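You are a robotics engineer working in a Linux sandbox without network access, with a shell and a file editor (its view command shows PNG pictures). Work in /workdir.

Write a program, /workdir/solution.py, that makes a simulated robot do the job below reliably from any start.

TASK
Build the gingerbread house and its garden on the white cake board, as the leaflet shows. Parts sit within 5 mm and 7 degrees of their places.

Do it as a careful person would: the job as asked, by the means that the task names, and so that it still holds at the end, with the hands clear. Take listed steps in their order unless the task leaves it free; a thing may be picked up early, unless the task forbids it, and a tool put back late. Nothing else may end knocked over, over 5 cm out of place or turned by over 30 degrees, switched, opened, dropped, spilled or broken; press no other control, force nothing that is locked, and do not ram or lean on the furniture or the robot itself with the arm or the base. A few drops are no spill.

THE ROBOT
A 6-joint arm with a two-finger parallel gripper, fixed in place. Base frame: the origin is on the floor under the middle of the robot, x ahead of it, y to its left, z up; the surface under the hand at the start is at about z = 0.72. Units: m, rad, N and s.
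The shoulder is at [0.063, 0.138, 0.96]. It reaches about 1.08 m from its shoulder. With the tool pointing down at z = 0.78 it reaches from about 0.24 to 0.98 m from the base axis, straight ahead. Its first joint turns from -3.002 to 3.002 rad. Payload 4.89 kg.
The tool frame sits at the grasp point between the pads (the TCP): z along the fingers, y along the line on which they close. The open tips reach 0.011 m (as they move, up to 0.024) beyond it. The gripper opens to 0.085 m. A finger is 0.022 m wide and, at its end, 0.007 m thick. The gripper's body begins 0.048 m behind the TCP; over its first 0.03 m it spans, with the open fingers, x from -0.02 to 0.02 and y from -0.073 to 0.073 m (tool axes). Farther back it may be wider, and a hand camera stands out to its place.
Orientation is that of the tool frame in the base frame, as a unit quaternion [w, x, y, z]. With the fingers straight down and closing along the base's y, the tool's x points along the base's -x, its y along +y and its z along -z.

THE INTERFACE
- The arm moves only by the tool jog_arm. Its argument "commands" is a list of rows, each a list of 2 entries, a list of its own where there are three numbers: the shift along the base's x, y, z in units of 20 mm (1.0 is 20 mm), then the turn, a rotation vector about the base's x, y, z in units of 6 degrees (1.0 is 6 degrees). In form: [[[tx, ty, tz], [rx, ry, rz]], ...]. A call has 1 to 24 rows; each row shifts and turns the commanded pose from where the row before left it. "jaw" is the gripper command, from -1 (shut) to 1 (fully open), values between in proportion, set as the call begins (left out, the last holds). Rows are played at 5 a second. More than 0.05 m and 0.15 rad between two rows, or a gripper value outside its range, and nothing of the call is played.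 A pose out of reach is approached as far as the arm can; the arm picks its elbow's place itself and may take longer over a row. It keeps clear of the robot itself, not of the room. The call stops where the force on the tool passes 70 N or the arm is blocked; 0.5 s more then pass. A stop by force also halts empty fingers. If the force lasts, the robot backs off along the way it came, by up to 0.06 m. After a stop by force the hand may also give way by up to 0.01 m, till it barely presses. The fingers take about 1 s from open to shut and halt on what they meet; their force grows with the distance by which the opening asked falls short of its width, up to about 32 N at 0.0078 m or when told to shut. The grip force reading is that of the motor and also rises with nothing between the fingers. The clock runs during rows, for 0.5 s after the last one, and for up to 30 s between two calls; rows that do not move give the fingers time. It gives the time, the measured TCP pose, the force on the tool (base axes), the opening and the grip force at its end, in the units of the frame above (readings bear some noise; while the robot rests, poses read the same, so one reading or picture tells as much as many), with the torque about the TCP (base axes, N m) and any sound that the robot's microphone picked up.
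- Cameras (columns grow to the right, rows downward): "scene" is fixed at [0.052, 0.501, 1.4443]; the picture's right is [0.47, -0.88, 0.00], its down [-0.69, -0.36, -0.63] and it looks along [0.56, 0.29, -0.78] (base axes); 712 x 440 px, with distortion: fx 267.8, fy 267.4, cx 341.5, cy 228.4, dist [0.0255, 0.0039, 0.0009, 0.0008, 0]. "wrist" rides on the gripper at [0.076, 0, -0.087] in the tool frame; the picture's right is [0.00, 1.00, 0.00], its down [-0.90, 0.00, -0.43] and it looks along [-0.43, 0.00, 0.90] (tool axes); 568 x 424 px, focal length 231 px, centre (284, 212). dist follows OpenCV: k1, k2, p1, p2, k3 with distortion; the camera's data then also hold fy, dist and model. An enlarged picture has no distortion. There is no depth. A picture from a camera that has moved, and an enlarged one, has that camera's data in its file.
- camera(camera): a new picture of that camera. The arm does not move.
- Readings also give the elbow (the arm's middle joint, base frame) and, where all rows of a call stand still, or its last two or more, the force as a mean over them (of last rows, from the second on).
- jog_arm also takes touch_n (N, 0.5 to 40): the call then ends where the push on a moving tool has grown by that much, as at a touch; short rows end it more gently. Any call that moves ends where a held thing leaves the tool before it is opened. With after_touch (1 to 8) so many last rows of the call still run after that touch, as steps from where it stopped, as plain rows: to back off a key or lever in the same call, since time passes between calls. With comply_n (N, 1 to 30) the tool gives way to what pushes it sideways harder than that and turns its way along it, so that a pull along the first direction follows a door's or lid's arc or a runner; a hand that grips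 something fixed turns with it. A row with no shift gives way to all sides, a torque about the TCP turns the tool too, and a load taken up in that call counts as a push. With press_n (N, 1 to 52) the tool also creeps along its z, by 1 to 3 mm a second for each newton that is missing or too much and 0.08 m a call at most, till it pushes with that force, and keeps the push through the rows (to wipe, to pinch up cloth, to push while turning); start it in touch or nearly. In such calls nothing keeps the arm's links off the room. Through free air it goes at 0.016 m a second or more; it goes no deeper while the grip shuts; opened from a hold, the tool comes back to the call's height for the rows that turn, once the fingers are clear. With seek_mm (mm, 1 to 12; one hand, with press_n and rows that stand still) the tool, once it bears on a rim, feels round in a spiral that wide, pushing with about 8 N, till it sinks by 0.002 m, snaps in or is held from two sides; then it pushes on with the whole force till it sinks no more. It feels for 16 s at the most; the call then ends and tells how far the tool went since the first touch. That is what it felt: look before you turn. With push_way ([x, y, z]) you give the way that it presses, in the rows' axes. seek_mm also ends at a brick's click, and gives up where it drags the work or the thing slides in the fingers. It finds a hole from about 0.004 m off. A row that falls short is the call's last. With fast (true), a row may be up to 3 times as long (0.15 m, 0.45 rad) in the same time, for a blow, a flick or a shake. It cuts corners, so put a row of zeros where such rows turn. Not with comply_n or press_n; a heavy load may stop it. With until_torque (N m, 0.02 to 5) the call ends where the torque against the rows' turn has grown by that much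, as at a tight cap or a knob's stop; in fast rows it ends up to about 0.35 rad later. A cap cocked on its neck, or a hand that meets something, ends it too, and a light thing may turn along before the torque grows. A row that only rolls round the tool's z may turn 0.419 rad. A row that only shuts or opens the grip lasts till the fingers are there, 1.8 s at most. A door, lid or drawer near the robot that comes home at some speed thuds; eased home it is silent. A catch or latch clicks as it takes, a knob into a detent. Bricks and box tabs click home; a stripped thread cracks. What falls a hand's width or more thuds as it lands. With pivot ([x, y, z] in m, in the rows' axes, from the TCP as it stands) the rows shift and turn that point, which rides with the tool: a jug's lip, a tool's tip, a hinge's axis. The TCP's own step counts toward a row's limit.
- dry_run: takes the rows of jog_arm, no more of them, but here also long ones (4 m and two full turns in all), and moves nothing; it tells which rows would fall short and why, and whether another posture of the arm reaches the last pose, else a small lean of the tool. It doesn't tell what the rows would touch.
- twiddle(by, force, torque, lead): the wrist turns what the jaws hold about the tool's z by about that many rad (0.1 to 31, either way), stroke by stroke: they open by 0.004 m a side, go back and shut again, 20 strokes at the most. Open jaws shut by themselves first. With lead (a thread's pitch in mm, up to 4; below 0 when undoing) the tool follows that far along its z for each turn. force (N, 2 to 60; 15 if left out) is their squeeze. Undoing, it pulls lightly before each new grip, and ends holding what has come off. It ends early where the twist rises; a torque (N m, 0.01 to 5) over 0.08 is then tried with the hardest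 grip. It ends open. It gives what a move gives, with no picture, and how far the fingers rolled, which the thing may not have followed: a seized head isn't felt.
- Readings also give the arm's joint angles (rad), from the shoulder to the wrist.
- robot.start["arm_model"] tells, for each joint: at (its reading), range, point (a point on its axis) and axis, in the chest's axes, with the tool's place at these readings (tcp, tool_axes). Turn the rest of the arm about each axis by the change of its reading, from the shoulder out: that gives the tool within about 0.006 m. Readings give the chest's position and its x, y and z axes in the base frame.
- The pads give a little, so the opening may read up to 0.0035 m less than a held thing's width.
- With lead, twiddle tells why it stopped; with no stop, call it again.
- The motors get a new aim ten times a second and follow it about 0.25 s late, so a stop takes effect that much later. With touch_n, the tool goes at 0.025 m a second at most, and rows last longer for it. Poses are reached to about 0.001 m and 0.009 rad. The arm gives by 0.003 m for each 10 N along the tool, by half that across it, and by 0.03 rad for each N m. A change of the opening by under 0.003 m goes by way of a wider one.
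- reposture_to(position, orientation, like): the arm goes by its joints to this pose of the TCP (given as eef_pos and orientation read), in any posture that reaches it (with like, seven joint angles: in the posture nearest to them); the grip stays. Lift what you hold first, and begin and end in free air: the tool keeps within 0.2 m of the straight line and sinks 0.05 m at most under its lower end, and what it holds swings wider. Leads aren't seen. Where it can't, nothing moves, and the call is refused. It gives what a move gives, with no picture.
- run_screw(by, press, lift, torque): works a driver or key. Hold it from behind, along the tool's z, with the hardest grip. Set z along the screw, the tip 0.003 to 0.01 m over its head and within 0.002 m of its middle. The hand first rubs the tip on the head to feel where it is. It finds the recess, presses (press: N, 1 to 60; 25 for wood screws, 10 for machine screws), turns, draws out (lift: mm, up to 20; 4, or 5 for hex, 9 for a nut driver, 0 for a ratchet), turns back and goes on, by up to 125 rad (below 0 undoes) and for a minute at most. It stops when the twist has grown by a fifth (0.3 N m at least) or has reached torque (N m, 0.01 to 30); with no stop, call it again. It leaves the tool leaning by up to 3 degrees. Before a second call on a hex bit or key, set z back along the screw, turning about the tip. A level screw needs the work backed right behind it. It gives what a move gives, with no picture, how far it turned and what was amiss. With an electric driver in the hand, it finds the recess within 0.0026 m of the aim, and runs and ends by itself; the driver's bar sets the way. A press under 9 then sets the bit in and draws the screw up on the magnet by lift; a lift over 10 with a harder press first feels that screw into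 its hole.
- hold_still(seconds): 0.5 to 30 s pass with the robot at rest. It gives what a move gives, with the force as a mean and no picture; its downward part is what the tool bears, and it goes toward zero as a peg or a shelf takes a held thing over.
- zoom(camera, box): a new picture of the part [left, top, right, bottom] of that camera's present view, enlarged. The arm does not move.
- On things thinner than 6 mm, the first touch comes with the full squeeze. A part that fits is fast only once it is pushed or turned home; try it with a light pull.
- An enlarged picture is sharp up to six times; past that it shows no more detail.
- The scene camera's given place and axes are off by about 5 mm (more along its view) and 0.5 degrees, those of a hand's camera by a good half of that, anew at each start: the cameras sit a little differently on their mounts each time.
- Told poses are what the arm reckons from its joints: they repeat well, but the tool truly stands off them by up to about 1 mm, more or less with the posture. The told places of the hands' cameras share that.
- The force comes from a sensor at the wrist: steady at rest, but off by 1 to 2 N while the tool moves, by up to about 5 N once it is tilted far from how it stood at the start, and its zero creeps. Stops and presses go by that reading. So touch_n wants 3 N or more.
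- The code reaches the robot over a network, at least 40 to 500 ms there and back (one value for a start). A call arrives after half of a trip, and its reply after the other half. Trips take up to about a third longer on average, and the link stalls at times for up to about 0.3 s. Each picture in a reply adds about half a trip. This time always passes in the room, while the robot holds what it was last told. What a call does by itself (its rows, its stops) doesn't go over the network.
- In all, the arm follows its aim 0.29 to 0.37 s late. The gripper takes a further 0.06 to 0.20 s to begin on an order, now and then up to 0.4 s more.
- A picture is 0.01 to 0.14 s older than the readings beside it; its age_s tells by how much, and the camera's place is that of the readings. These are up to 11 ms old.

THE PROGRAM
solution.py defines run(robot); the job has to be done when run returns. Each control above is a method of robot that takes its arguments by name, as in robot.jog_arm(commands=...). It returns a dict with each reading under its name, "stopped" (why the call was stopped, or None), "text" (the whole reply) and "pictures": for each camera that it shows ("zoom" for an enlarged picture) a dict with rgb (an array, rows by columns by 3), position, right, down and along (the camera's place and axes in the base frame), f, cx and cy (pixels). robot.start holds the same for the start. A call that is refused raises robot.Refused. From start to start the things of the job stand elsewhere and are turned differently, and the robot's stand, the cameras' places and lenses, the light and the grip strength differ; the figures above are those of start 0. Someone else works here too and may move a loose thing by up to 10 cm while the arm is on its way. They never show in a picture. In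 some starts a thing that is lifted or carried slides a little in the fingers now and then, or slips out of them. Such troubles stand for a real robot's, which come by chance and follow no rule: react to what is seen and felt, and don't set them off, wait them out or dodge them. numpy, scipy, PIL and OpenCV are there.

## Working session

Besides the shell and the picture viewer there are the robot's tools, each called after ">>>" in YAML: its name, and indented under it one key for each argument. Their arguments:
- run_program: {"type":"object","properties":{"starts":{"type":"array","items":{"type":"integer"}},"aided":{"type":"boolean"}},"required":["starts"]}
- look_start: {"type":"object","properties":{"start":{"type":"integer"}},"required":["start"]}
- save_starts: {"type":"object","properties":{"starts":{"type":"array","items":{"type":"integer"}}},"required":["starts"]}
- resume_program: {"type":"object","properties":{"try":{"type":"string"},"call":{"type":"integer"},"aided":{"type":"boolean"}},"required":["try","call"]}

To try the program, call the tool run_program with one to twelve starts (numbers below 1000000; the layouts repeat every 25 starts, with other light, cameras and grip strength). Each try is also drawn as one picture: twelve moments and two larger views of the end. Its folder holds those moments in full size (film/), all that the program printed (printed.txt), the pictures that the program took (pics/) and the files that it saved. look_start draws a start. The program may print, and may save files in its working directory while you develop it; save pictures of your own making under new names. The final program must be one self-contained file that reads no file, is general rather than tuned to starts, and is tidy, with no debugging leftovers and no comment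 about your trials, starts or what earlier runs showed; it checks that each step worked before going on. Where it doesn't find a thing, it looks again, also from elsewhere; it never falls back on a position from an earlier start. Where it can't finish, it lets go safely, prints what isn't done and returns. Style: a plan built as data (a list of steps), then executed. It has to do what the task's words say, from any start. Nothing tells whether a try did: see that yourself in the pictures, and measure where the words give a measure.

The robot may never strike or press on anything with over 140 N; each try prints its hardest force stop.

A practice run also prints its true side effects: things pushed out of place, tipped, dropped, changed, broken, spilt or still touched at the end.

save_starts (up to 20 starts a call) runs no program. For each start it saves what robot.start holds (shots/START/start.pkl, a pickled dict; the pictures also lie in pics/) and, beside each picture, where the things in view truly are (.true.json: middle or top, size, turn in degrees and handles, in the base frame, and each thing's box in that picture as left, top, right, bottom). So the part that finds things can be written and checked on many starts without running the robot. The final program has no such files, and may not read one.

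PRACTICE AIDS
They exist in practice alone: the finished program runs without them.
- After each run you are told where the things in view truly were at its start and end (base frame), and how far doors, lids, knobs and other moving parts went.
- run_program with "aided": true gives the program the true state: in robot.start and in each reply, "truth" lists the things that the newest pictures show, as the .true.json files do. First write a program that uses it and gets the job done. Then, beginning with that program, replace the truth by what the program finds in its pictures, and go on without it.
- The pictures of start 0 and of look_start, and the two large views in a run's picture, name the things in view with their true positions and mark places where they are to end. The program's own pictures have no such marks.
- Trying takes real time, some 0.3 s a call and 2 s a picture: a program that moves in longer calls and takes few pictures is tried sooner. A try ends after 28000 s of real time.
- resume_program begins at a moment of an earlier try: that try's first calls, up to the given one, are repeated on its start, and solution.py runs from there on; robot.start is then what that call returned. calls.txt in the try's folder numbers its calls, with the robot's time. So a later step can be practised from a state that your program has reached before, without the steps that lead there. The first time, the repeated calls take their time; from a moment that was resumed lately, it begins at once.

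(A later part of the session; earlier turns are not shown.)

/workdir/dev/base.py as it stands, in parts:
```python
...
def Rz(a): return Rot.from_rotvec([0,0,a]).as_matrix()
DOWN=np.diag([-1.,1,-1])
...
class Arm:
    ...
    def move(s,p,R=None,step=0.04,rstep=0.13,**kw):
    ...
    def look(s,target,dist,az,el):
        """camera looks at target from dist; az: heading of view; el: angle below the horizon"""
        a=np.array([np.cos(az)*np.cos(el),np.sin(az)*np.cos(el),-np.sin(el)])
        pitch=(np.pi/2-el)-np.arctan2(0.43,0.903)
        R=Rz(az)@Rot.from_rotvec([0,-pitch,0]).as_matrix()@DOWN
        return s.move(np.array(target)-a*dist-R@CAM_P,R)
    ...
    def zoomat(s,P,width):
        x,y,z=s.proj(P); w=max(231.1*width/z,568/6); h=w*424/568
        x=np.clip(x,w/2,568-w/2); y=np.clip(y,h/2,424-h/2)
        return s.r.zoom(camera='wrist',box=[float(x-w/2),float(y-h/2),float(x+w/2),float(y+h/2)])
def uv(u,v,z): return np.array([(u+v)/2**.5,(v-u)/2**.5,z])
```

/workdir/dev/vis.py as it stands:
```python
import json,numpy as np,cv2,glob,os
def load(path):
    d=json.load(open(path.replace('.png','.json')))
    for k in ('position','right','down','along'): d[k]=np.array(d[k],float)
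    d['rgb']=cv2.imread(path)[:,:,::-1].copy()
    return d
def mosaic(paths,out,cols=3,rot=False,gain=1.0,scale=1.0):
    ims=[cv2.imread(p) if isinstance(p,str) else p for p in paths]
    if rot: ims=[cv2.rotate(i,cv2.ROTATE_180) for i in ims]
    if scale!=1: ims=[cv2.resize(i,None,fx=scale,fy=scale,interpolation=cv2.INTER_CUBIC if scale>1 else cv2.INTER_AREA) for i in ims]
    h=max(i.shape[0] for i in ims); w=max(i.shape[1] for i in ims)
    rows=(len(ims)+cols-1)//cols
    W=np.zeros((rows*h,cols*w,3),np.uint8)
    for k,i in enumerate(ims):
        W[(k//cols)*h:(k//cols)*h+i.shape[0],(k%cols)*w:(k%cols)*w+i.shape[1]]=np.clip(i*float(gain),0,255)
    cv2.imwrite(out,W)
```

>>> run_program:
  starts: [0]
  aided: true

```text
start 0: the program ran to its end; ended at 25 s after 21 calls; force stops 0; side effects: none; picture: runs/005_start0/film.png
truly, at the start (base frame, m): slotted cake board middle [0.48, 0.476, 0.729], turned -43.0 degrees; gingerbread gable middle [0.235, 0.709, 0.781], turned -45.0 degrees; gingerbread wall middle [0.172, 0.665, 0.759], turned -45.0 degrees; gingerbread roof middle [0.622, 0.259, 0.738], turned -45.0 degrees; gingerbread fence middle [0.13, 0.615, 0.751], turned -45.0 degrees; tree biscuit foot middle [0.333, 0.609, 0.762], turned -45.0 degrees; tree biscuit tip middle [0.672, 0.365, 0.766], turned -45.0 degrees; pink lollipop middle [0.837, 0.357, 0.727], turned -18.0 degrees; gingerbread gable middle [0.288, 0.762, 0.781], turned -45.0 degrees; gingerbread wall middle [0.257, 0.58, 0.759], turned -45.0 degrees; gingerbread roof middle [0.702, 0.18, 0.738], turned -45.0 degrees; gingerbread fence middle [0.208, 0.537, 0.751], turned -45.0 degrees; tree biscuit foot middle [0.387, 0.662, 0.762], turned -45.0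 degrees; tree biscuit tip middle [0.73, 0.307, 0.766], turned -45.0 degrees; pink lollipop middle [0.812, 0.093, 0.727], turned -56.0 degrees; gingerbread chimney middle [0.879, 0.298, 0.741], turned 143.0 degrees
truly, at the end (base frame, m): slotted cake board middle [0.48, 0.476, 0.729], turned -43.0 degrees; gingerbread gable middle [0.235, 0.709, 0.781], turned -45.0 degrees; gingerbread wall middle [0.172, 0.665, 0.759], turned -45.0 degrees; gingerbread roof middle [0.622, 0.259, 0.738], turned -45.0 degrees; gingerbread fence middle [0.13, 0.615, 0.751], turned -45.0 degrees; tree biscuit foot middle [0.333, 0.609, 0.762], turned -45.0 degrees; tree biscuit tip middle [0.672, 0.365, 0.766], turned -45.0 degrees; pink lollipop middle [0.837, 0.357, 0.727], turned -18.0 degrees; gingerbread gable middle [0.288, 0.762, 0.781], turned -45.0 degrees; gingerbread wall middle [0.257, 0.58, 0.759], turned -45.0 degrees; gingerbread roof middle [0.702, 0.18, 0.738], turned -45.0 degrees; gingerbread fence middle [0.208, 0.537, 0.751], turned -45.0 degrees; tree biscuit foot middle [0.387, 0.662, 0.762], turned -45.0 degrees; tree biscuit tip middle [0.73, 0.307, 0.766], turned -45.0 degrees; pink lollipop middle [0.812, 0.093, 0.727], turned -56.0 degrees; gingerbread chimney middle [0.879, 0.298, 0.741], turned 143.0 degrees
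{'name': 'slotted cake board', 'centre': [0.48, 0.476, 0.729], 'size': [0.28, 0.22, 0.018], 'yaw': -43.0, 'tilt': 0, 'foot_top_z': [0.72, 0.738]}
{'name': 'gingerbread gable', 'centre': [0.235, 0.709, 0.781], 'size': [0.139, 0.006, 0.105], 'yaw': -45.0, 'tilt': 0, 'foot_top_z': [0.729, 0.834]}
{'name': 'gingerbread wall', 'centre': [0.172, 0.665, 0.759], 'size': [0.078, 0.006, 0.06], 'yaw': -45.0, 'tilt': 0, 'foot_top_z': [0.729, 0.789]}
{'name': 'gingerbread roof', 'centre': [0.622, 0.259, 0.738], 'size': [0.074, 0.12, 0.019], 'yaw': -45.0, 'tilt': 0, 'foot_top_z': [0.729, 0.748]}
{'name': 'gingerbread fence', 'centre': [0.13, 0.615, 0.751], 'size': [0.06, 0.006, 0.044], 'yaw': -45.0, 'tilt': 0, 'foot_top_z': [0.729, 0.773]}
{'name': 'tree biscuit foot', 'centre': [0.333, 0.609, 0.762], 'size': [0.05, 0.006, 0.067], 'yaw': -45.0, 'tilt': 0, 'foot_top_z': [0.729, 0.796]}
{'name': 'tree biscuit tip', 'centre': [0.672, 0.365, 0.766], 'size': [0.05, 0.006, 0.075], 'yaw': -45.0, 'tilt': 0, 'foot_top_z': [0.729, 0.804]}
{'name': 'pink lollipop', 'centre': [0.837, 0.357, 0.727], 'size': [0.023, 0.023, 0.072], 'yaw': -18.0, 'tilt': 82, 'foot_top_z': [0.709, 0.745]}
{'name': 'gingerbread gable', 'centre': [0.288, 0.762, 0.781], 'size': [0.139, 0.006, 0.105], 'yaw': -45.0, 'tilt': 0, 'foot_top_z': [0.729, 0.834]}
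{'name': 'gingerbread wall', 'centre': [0.257, 0.58, 0.759], 'size': [0.078, 0.006, 0.06], 'yaw': -45.0, 'tilt': 0, 'foot_top_z': [0.729, 0.789]}
{'name': 'gingerbread roof', 'centre': [0.702, 0.18, 0.738], 'size': [0.074, 0.12, 0.019], 'yaw': -45.0, 'tilt': 0, 'foot_top_z': [0.729, 0.748]}
{'name': 'gingerbread fence', 'centre': [0.208, 0.537, 0.751], 'size': [0.06, 0.006, 0.044], 'yaw': -45.0, 'tilt': 0, 'foot_top_z': [0.729, 0.773]}
{'name': 'tree biscuit foot', 'centre': [0.387, 0.662, 0.762], 'size': [0.05, 0.006, 0.067], 'yaw': -45.0, 'tilt': 0, 'foot_top_z': [0.729, 0.796]}
{'name': 'tree biscuit tip', 'centre': [0.73, 0.307, 0.766], 'size': [0.05, 0.006, 0.075], 'yaw': -45.0, 'tilt': 0, 'foot_top_z': [0.729, 0.804]}
{'name': 'pink lollipop', 'centre': [0.812, 0.093, 0.727], 'size': [0.023, 0.023, 0.072], 'yaw': -56.0, 'tilt': 82, 'foot_top_z': [0.709, 0.745]}
{'name': 'gingerbread chimney', 'centre': [0.879, 0.298, 0.741], 'size': [0.035, 0.023, 0.043], 'yaw': 143.0, 'tilt': 0, 'foot_top_z': [0.72, 0.763]}
```

```bash
cd /workdir; python3 -c "
import sys;sys.path.insert(0,'dev')
from vis import *
mosaic(sorted(glob.glob('runs/005_start0/pics/*zoom.png')),'pics/m.png',4,True,1.8)"
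```

```text
(no output)
```

View /workdir/pics/m.png

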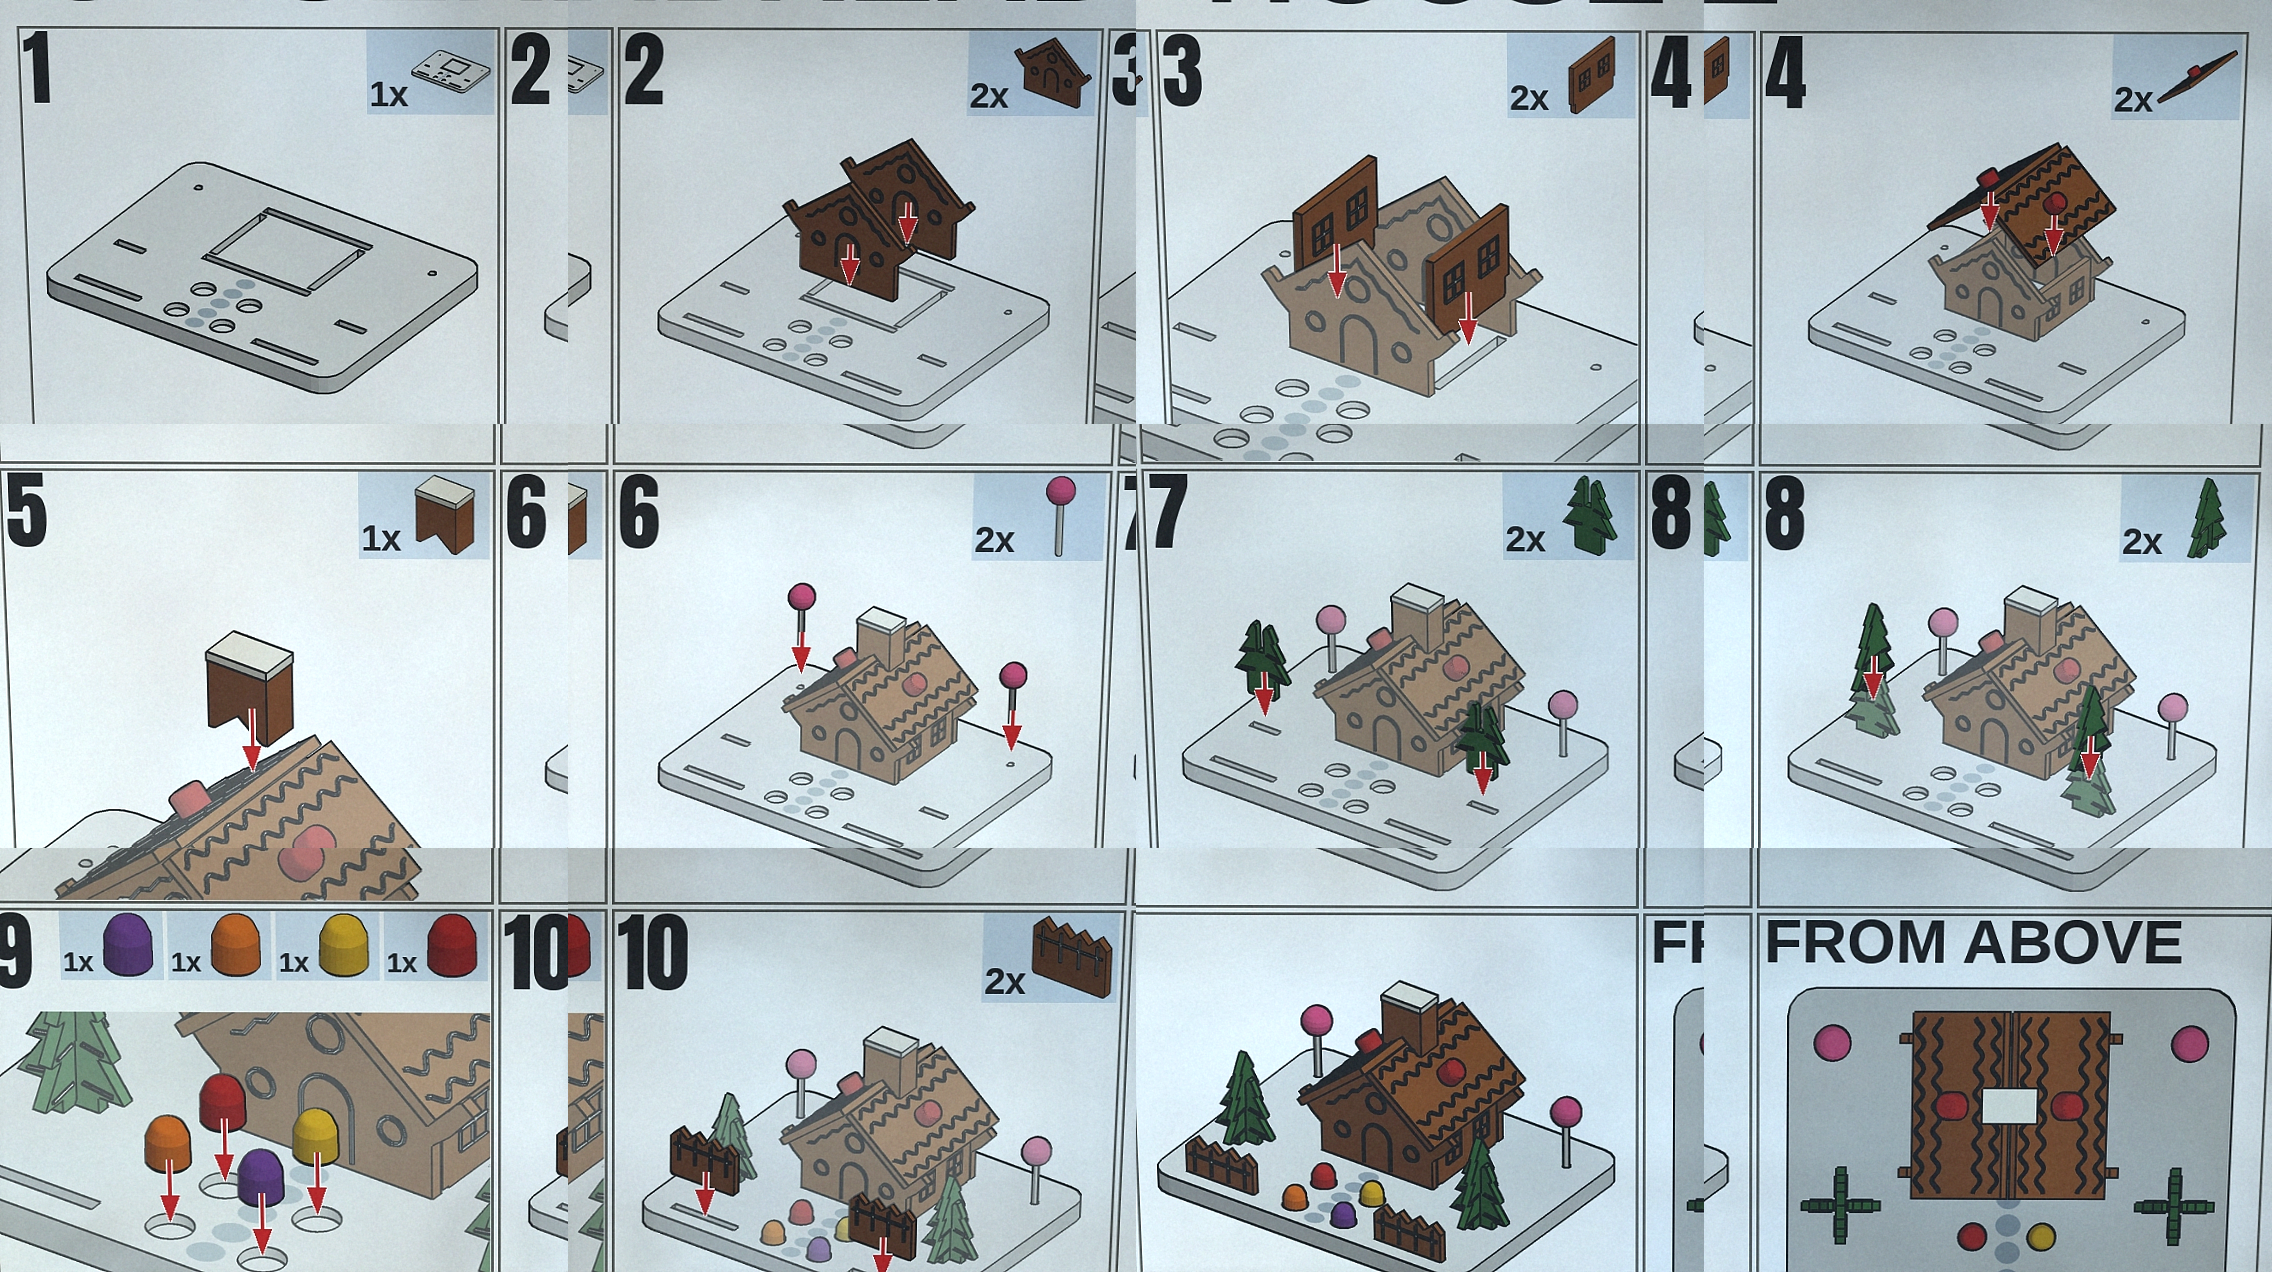

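```bash
cd /workdir; cat dev/base.py > solution.py; cat >> solution.py <<'E'
def run(robot):
    a=Arm(robot)
    q=np.pi/4
    a.move([0.45,0.3,1.0])
    B=np.array([0.48,0.476,0.738])
    # board from the top
    for az in (q,q+np.pi/2,q-np.pi/2):
        a.look(B+[0.03*np.cos(az),0.03*np.sin(az),0],0.27,az,np.radians(80))
        robot.camera(camera='wrist')
        for du in (-0.08,0,0.08):
            for dv in (-0.055,0.055):
                a.zoomat(B+uv(du,dv,0),0.16)
    # rack from the front
    a.move([0.3,0.5,1.0],Rz(q)@DOWN)
    for P,w in (([0.13,0.615,0.751],0.1),([0.172,0.665,0.759],0.12),([0.235,0.709,0.781],0.17),([0.333,0.609,0.762],0.12),([0.672,0.365,0.766],0.12)):
        a.look(np.array(P)+[0,0,0.02],0.26,q,np.radians(45))
        a.zoomat(P,w)
        a.look(np.array(P)+[0,0,0.02],0.26,q,np.radians(70))
        a.zoomat(P,w)
    a.move([0.6,0.2,1.0],Rz(q)@DOWN)
    for P,w in (([0.622,0.259,0.738],0.17),([0.837,0.357,0.727],0.11),([0.879,0.298,0.741],0.09),([0.79,0.24,0.735],0.13),([0.959,0.139,0.73],0.06)):
        a.look(np.array(P)+[0,0,0.02],0.22,q-0.6,np.radians(45))
        a.zoomat(P,w)
        a.look(np.array(P)+[0,0,0.02],0.22,q-0.6,np.radians(75))
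        r=a.zoomat(P,w)
    print([t['name'] for t in r['truth']])
    r=robot.zoom(camera='scene',box=[480,200,640,300])
    print([t['name'] for t in r['truth']])
    r=robot.camera(camera='wrist')
    print([t['name'] for t in r['truth']])
    r=robot.camera(camera='scene')
    print([t['name'] for t in r['truth']])
E
```

```text
(no output)
```

>>> run_program:
  starts: [0]
  aided: true

```text
start 0: the program ran to its end; ended at 81 s after 71 calls; force stops 0; side effects: none; picture: runs/006_start0/film.png
truly, at the start (base frame, m): slotted cake board middle [0.48, 0.476, 0.729], turned -43.0 degrees; gingerbread gable middle [0.235, 0.709, 0.781], turned -45.0 degrees; gingerbread wall middle [0.172, 0.665, 0.759], turned -45.0 degrees; gingerbread roof middle [0.622, 0.259, 0.738], turned -45.0 degrees; gingerbread fence middle [0.13, 0.615, 0.751], turned -45.0 degrees; tree biscuit foot middle [0.333, 0.609, 0.762], turned -45.0 degrees; tree biscuit tip middle [0.672, 0.365, 0.766], turned -45.0 degrees; pink lollipop middle [0.837, 0.357, 0.727], turned -18.0 degrees; gingerbread gable middle [0.288, 0.762, 0.781], turned -45.0 degrees; gingerbread wall middle [0.257, 0.58, 0.759], turned -45.0 degrees; gingerbread roof middle [0.702, 0.18, 0.738], turned -45.0 degrees; gingerbread fence middle [0.208, 0.537, 0.751], turned -45.0 degrees; tree biscuit foot middle [0.387, 0.662, 0.762], turned -45.0 degrees; tree biscuit tip middle [0.73, 0.307, 0.766], turned -45.0 degrees; pink lollipop middle [0.812, 0.093, 0.727], turned -56.0 degrees; gingerbread chimney middle [0.879, 0.298, 0.741], turned 143.0 degrees
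truly, at the end (base frame, m): slotted cake board middle [0.48, 0.476, 0.729], turned -43.0 degrees; gingerbread gable middle [0.235, 0.709, 0.781], turned -45.0 degrees; gingerbread wall middle [0.172, 0.665, 0.759], turned -45.0 degrees; gingerbread roof middle [0.622, 0.259, 0.738], turned -45.0 degrees; gingerbread fence middle [0.13, 0.615, 0.751], turned -45.0 degrees; tree biscuit foot middle [0.333, 0.609, 0.762], turned -45.0 degrees; tree biscuit tip middle [0.672, 0.365, 0.766], turned -45.0 degrees; pink lollipop middle [0.837, 0.357, 0.727], turned -18.0 degrees; gingerbread gable middle [0.288, 0.762, 0.781], turned -45.0 degrees; gingerbread wall middle [0.257, 0.58, 0.759], turned -45.0 degrees; gingerbread roof middle [0.702, 0.18, 0.738], turned -45.0 degrees; gingerbread fence middle [0.208, 0.537, 0.751], turned -45.0 degrees; tree biscuit foot middle [0.387, 0.662, 0.762], turned -45.0 degrees; tree biscuit tip middle [0.73, 0.307, 0.766], turned -45.0 degrees; pink lollipop middle [0.812, 0.093, 0.727], turned -56.0 degrees; gingerbread chimney middle [0.879, 0.298, 0.741], turned 143.0 degrees
stopped stopped in row 5: the arm was blocked; the commanded pose is now the measured one
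['slotted cake board', 'gingerbread gable', 'gingerbread wall', 'gingerbread roof', 'gingerbread fence', 'tree biscuit foot', 'tree biscuit tip', 'pink lollipop', 'gingerbread gable', 'gingerbread wall', 'gingerbread roof', 'gingerbread fence', 'tree biscuit foot', 'tree biscuit tip', 'pink lollipop', 'gingerbread chimney']
['slotted cake board', 'gingerbread gable', 'gingerbread wall', 'gingerbread roof', 'gingerbread fence', 'tree biscuit foot', 'tree biscuit tip', 'pink lollipop', 'gingerbread gable', 'gingerbread wall', 'gingerbread roof', 'gingerbread fence', 'tree biscuit foot', 'tree biscuit tip', 'pink lollipop', 'gingerbread chimney']
['slotted cake board', 'gingerbread gable', 'gingerbread wall', 'gingerbread roof', 'gingerbread fence', 'tree biscuit foot', 'tree biscuit tip', 'pink lollipop', 'gingerbread gable', 'gingerbread wall', 'gingerbread roof', 'gingerbread fence', 'tree biscuit foot', 'tree biscuit tip', 'pink lollipop', 'gingerbread chimney']
['slotted cake board', 'gingerbread gable', 'gingerbread wall', 'gingerbread roof', 'gingerbread fence', 'tree biscuit foot', 'tree biscuit tip', 'pink lollipop', 'gingerbread gable', 'gingerbread wall', 'gingerbread roof', 'gingerbread fence', 'tree biscuit foot', 'tree biscuit tip', 'pink lollipop', 'gingerbread chimney']
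```

```bash
cd /workdir; ls runs/006_start0/pics/*.png | xargs -n1 basename | paste -sd' '; python3 -c "
import sys;sys.path.insert(0,'dev')
from vis import *
z=sorted(glob.glob('runs/006_start0/pics/*zoom.png'))
mosaic(z[:6],'pics/m.png',2,True,1.0)
mosaic(z[18:28],'pics/m2.png',4,True,1.5)
mosaic(z[28:38],'pics/m3.png',4,True,1.5)"
```

```text
000_scene.png 000_wrist.png 003_wrist.png 004_zoom.png 006_zoom.png 007_zoom.png 008_zoom.png 009_zoom.png 010_zoom.png 013_wrist.png 014_zoom.png 015_zoom.png 016_zoom.png 017_zoom.png 018_zoom.png 019_zoom.png 023_wrist.png 024_zoom.png 025_zoom.png 026_zoom.png 027_zoom.png 028_zoom.png 029_zoom.png 033_zoom.png 035_zoom.png 038_zoom.png 040_zoom.png 043_zoom.png 045_zoom.png 047_zoom.png 050_zoom.png 052_zoom.png 055_zoom.png 058_zoom.png 061_zoom.png 063_zoom.png 065_zoom.png 068_zoom.png 070_zoom.png 073_zoom.png 075_zoom.png 077_zoom.png 080_zoom.png 081_zoom.png 082_wrist.png 083_scene.png
```

View /workdir/pics/m.png

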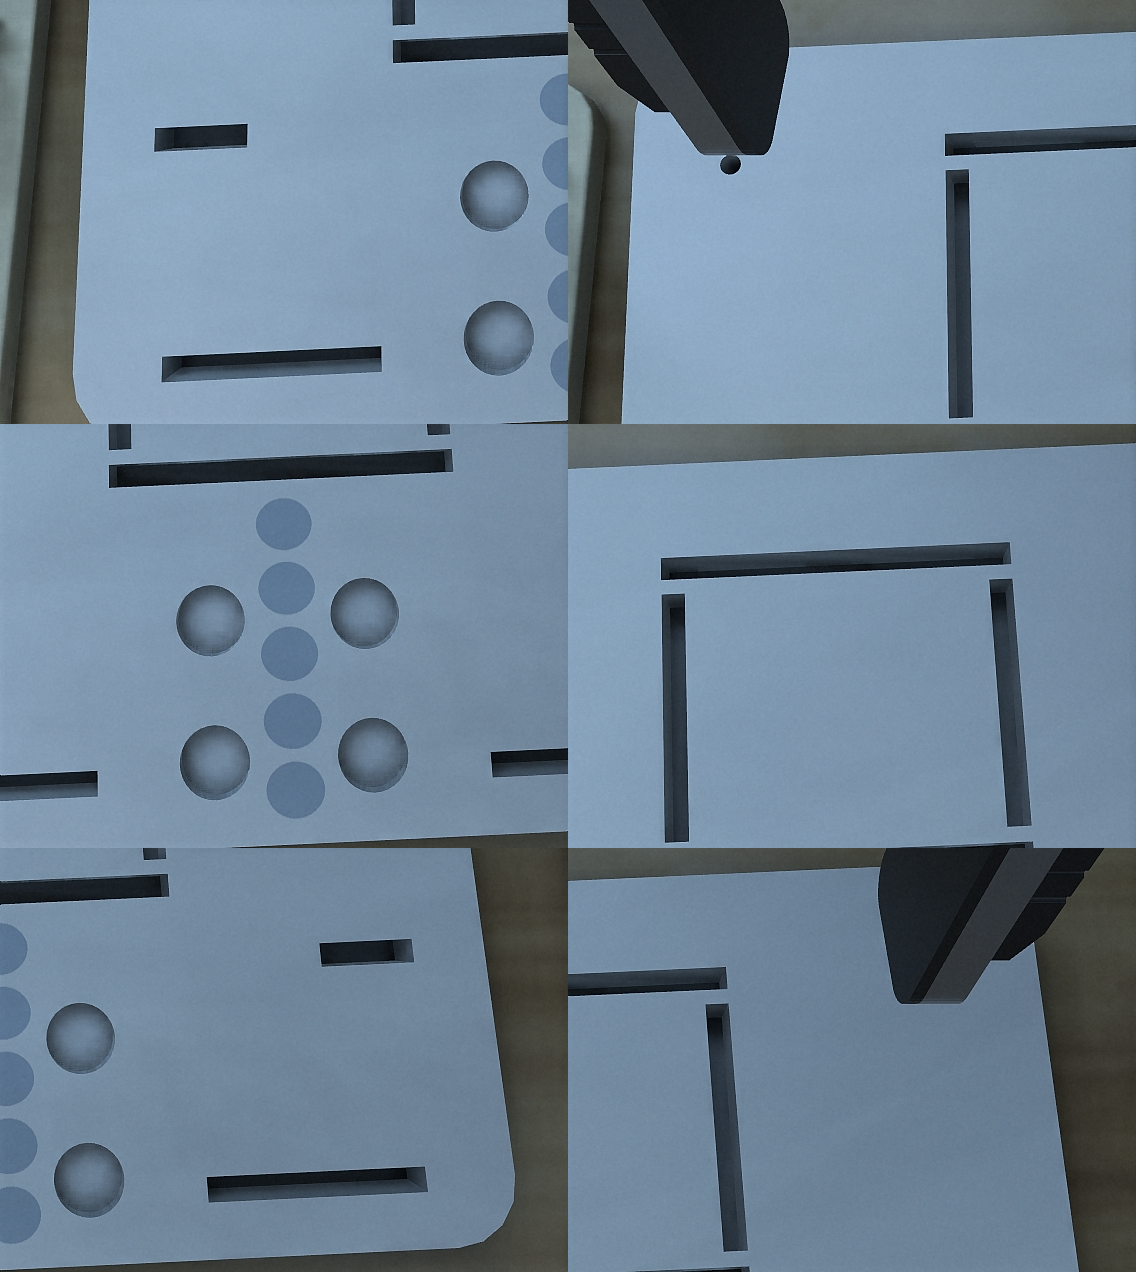

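View /workdir/pics/m2.png

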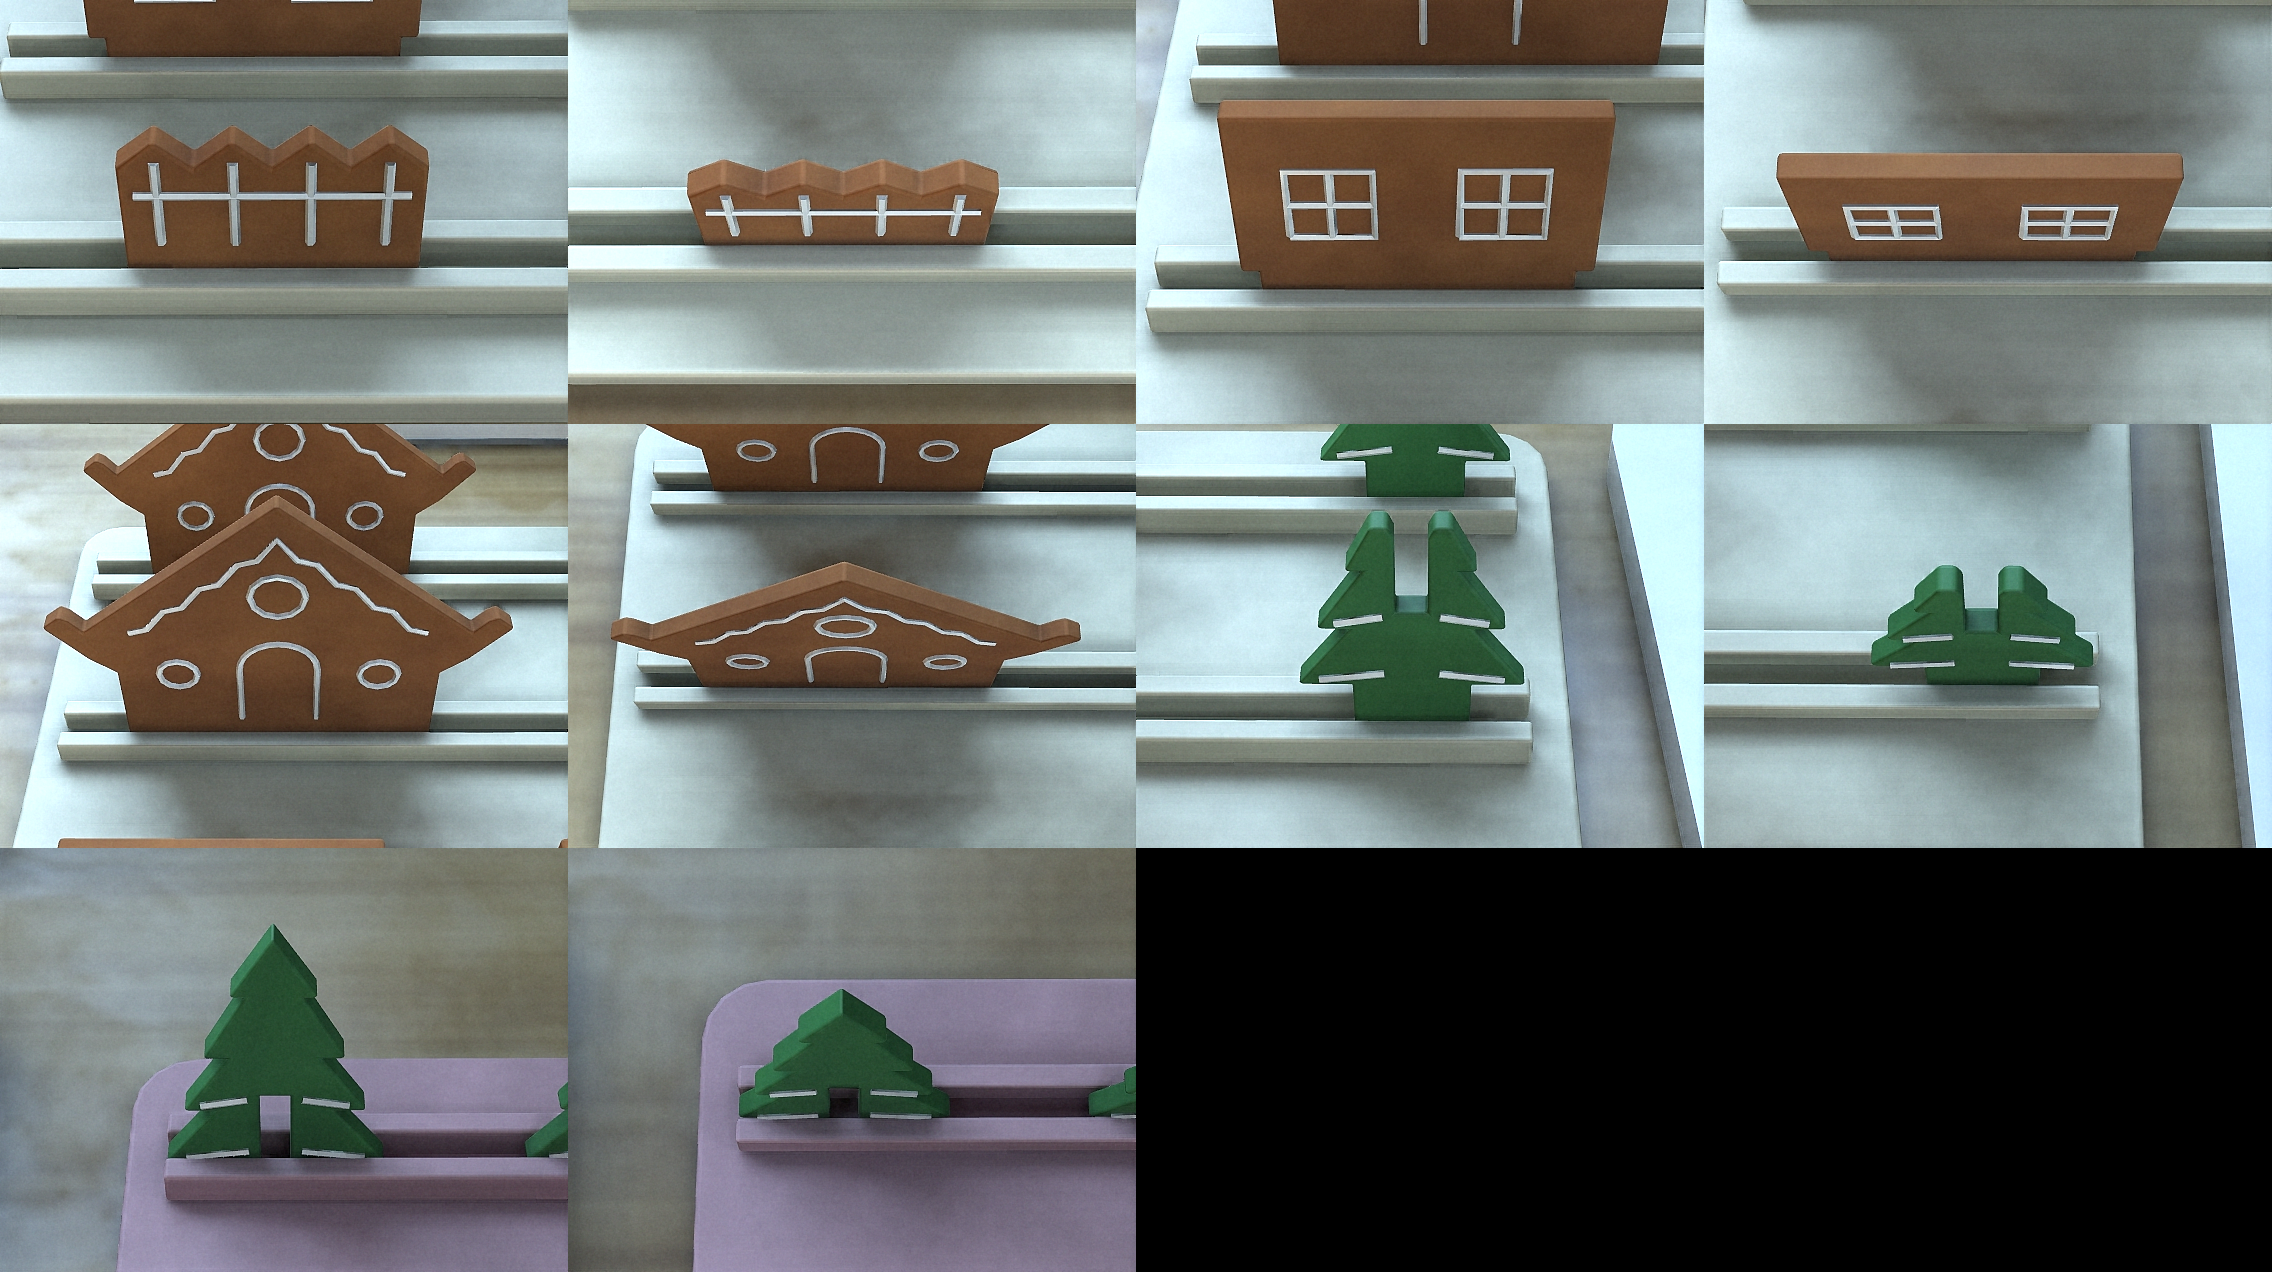

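View /workdir/pics/m3.png

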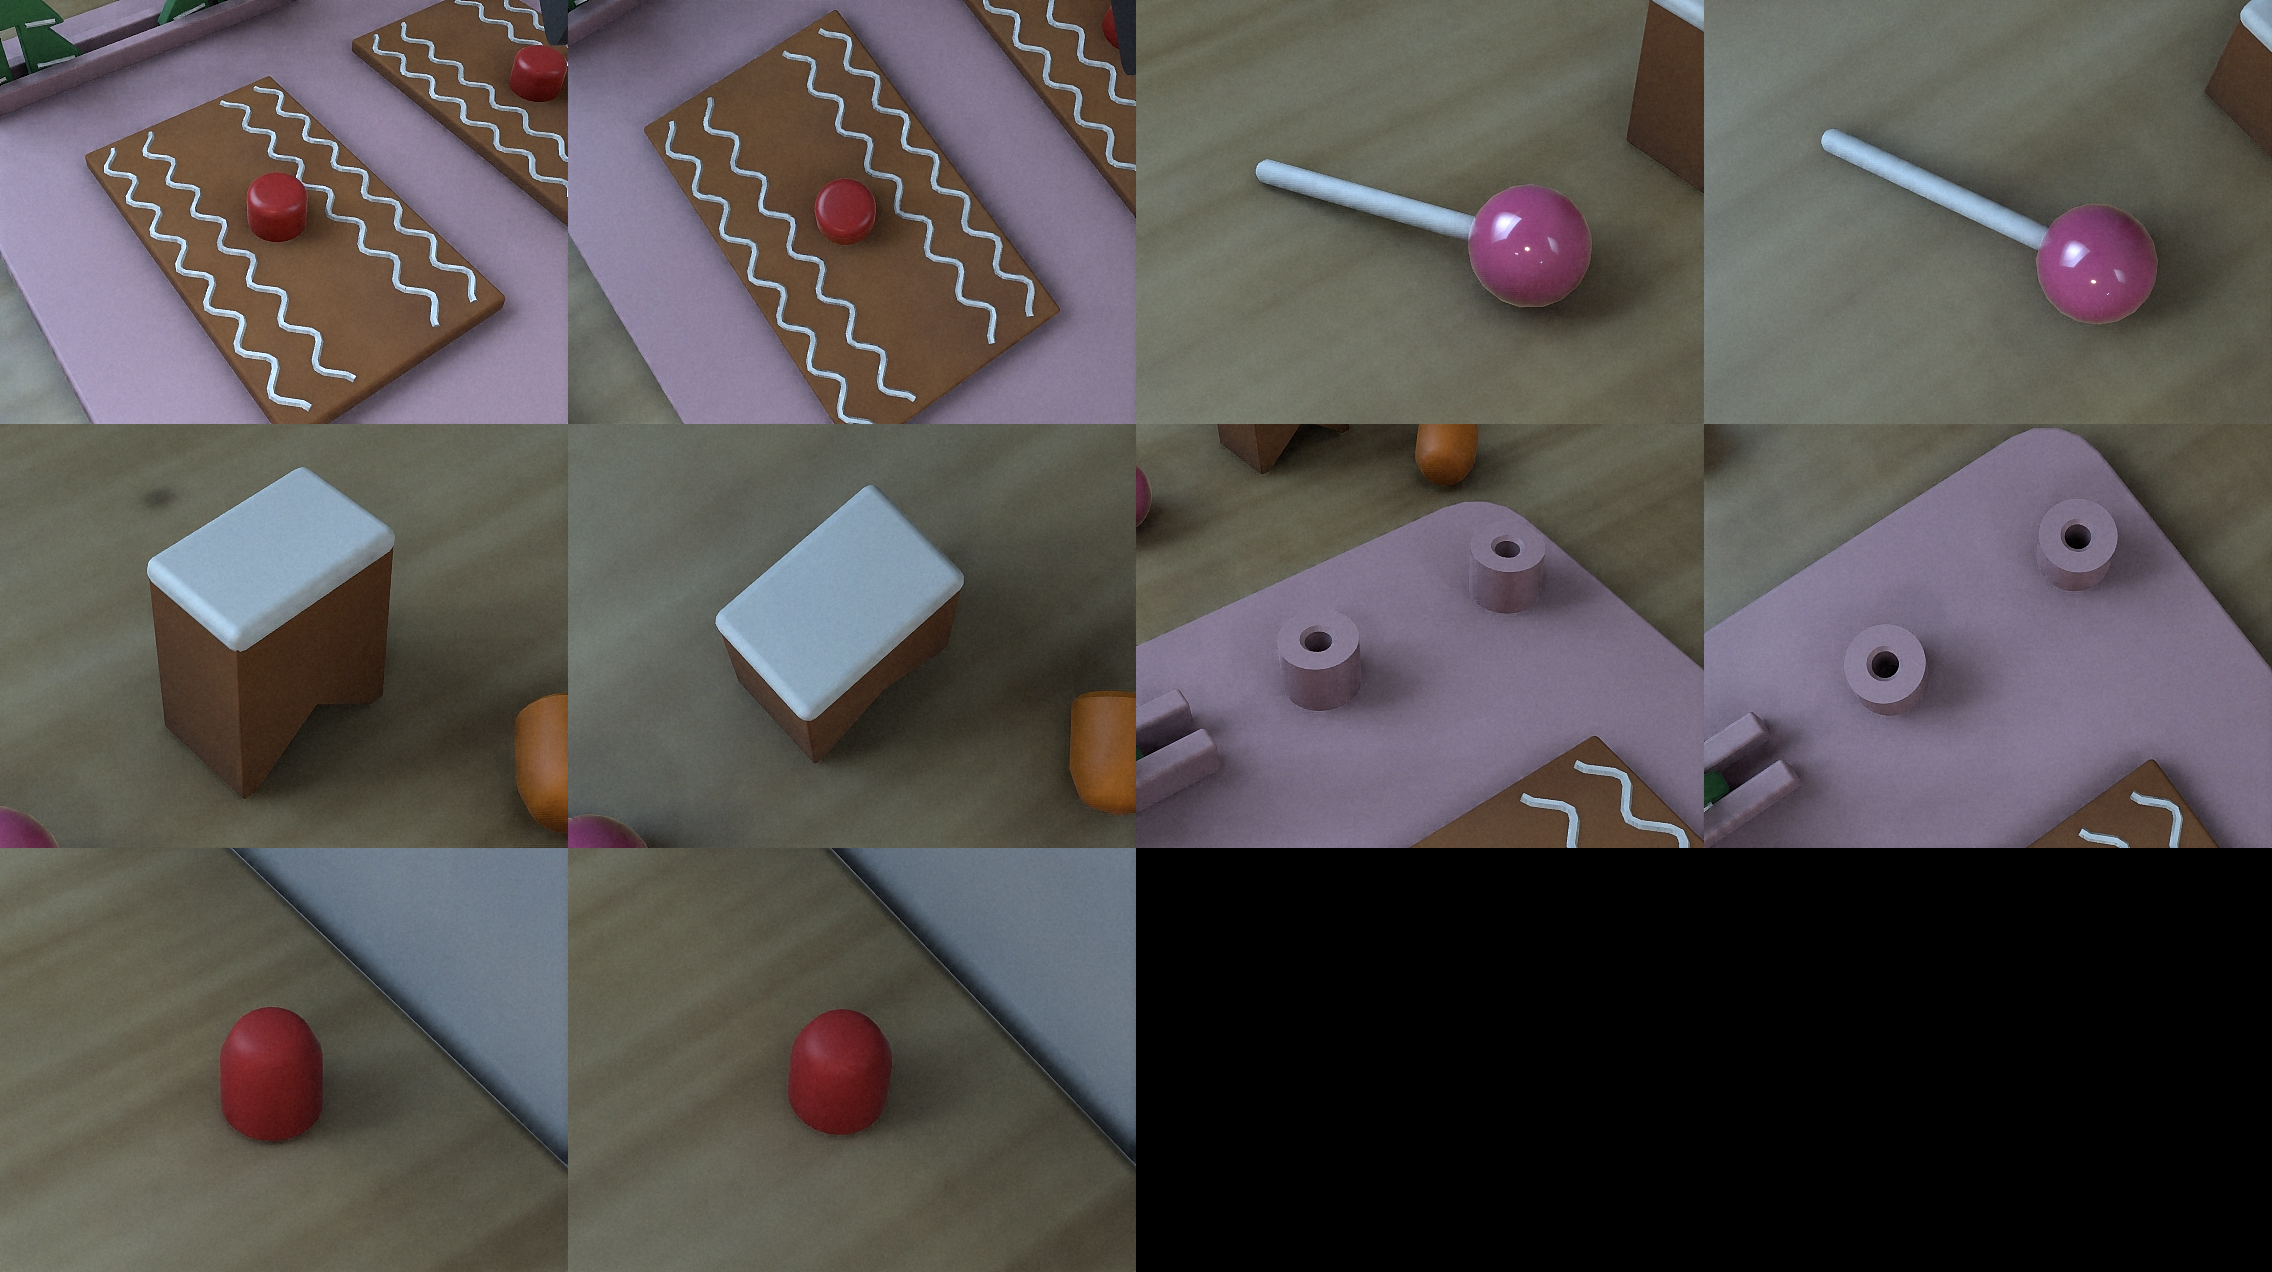

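```bash
cd /workdir; cat >> dev/vis.py <<'E'
def proj(d,P):
    q=np.asarray(P)-d['position']; z=q@d['along']
    return np.stack([d['cx']+d['f']*(q@d['right'])/z, d['cy']+d['f']*(q@d['down'])/z],-1)
def rectify(d,o,ex,ey,xr,yr,res,off=-0.5):
    xs=np.arange(xr[0],xr[1],res); ys=np.arange(yr[1],yr[0],-res)
    P=o+xs[None,:,None]*ex+ys[:,None,None]*ey
    uv=(proj(d,P)+off).astype(np.float32)
    return cv2.remap(d['rgb'][:,:,::-1],uv[...,0],uv[...,1],cv2.INTER_CUBIC)
def grid(im,xr,yr,res,step=0.01):
    im=im.copy(); g=im.copy()
    for x in np.arange(np.ceil(xr[0]/step)*step,xr[1],step):
        c=int(round((x-xr[0])/res)); cv2.line(g,(c,0),(c,im.shape[0]),(0,255,255),1); cv2.putText(im,'%d'%round(x*1e3),(c+1,12),0,0.4,(0,0,255),1)
    for y in np.arange(np.ceil(yr[0]/step)*step,yr[1],step):
        c=int(round((yr[1]-y)/res)); cv2.line(g,(0,c),(im.shape[1],c),(0,255,255),1); cv2.putText(im,'%d'%round(y*1e3),(0,c-1),0,0.4,(0,0,255),1)
    return cv2.addWeighted(im,0.7,g,0.3,0)
E
python3 - <<'E'
import sys;sys.path.insert(0,'dev')
from vis import *
z=sorted(glob.glob('runs/006_start0/pics/*zoom.png'))
a=np.radians(-43);ex=np.array([np.cos(a),np.sin(a),0]);ey=np.array([-np.sin(a),np.cos(a),0])
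xr=(-0.15,0.15);yr=(-0.12,0.12);res=0.0002
acc=None
for p in z[:6]:
    im=rectify(load(p),np.array([0.48,0.476,0.738]),ex,ey,xr,yr,res)
    acc=im if acc is None else np.maximum(acc,im)
cv2.imwrite('pics/m.png',grid(np.clip(acc*1.4,0,255).astype(np.uint8),xr,yr,res))
print(open(z[0].replace('png','json')).read())
E
```

```text
{"position": [0.4678, 0.4638, 1.0037], "right": [-0.7052, 0.709, 0.0013], "down": [0.6982, 0.6942, 0.175], "along": [0.1231, 0.1243, -0.9846], "f": 906.3, "cx": 2.0, "cy": 508.7, "age_s": 0.022}
```

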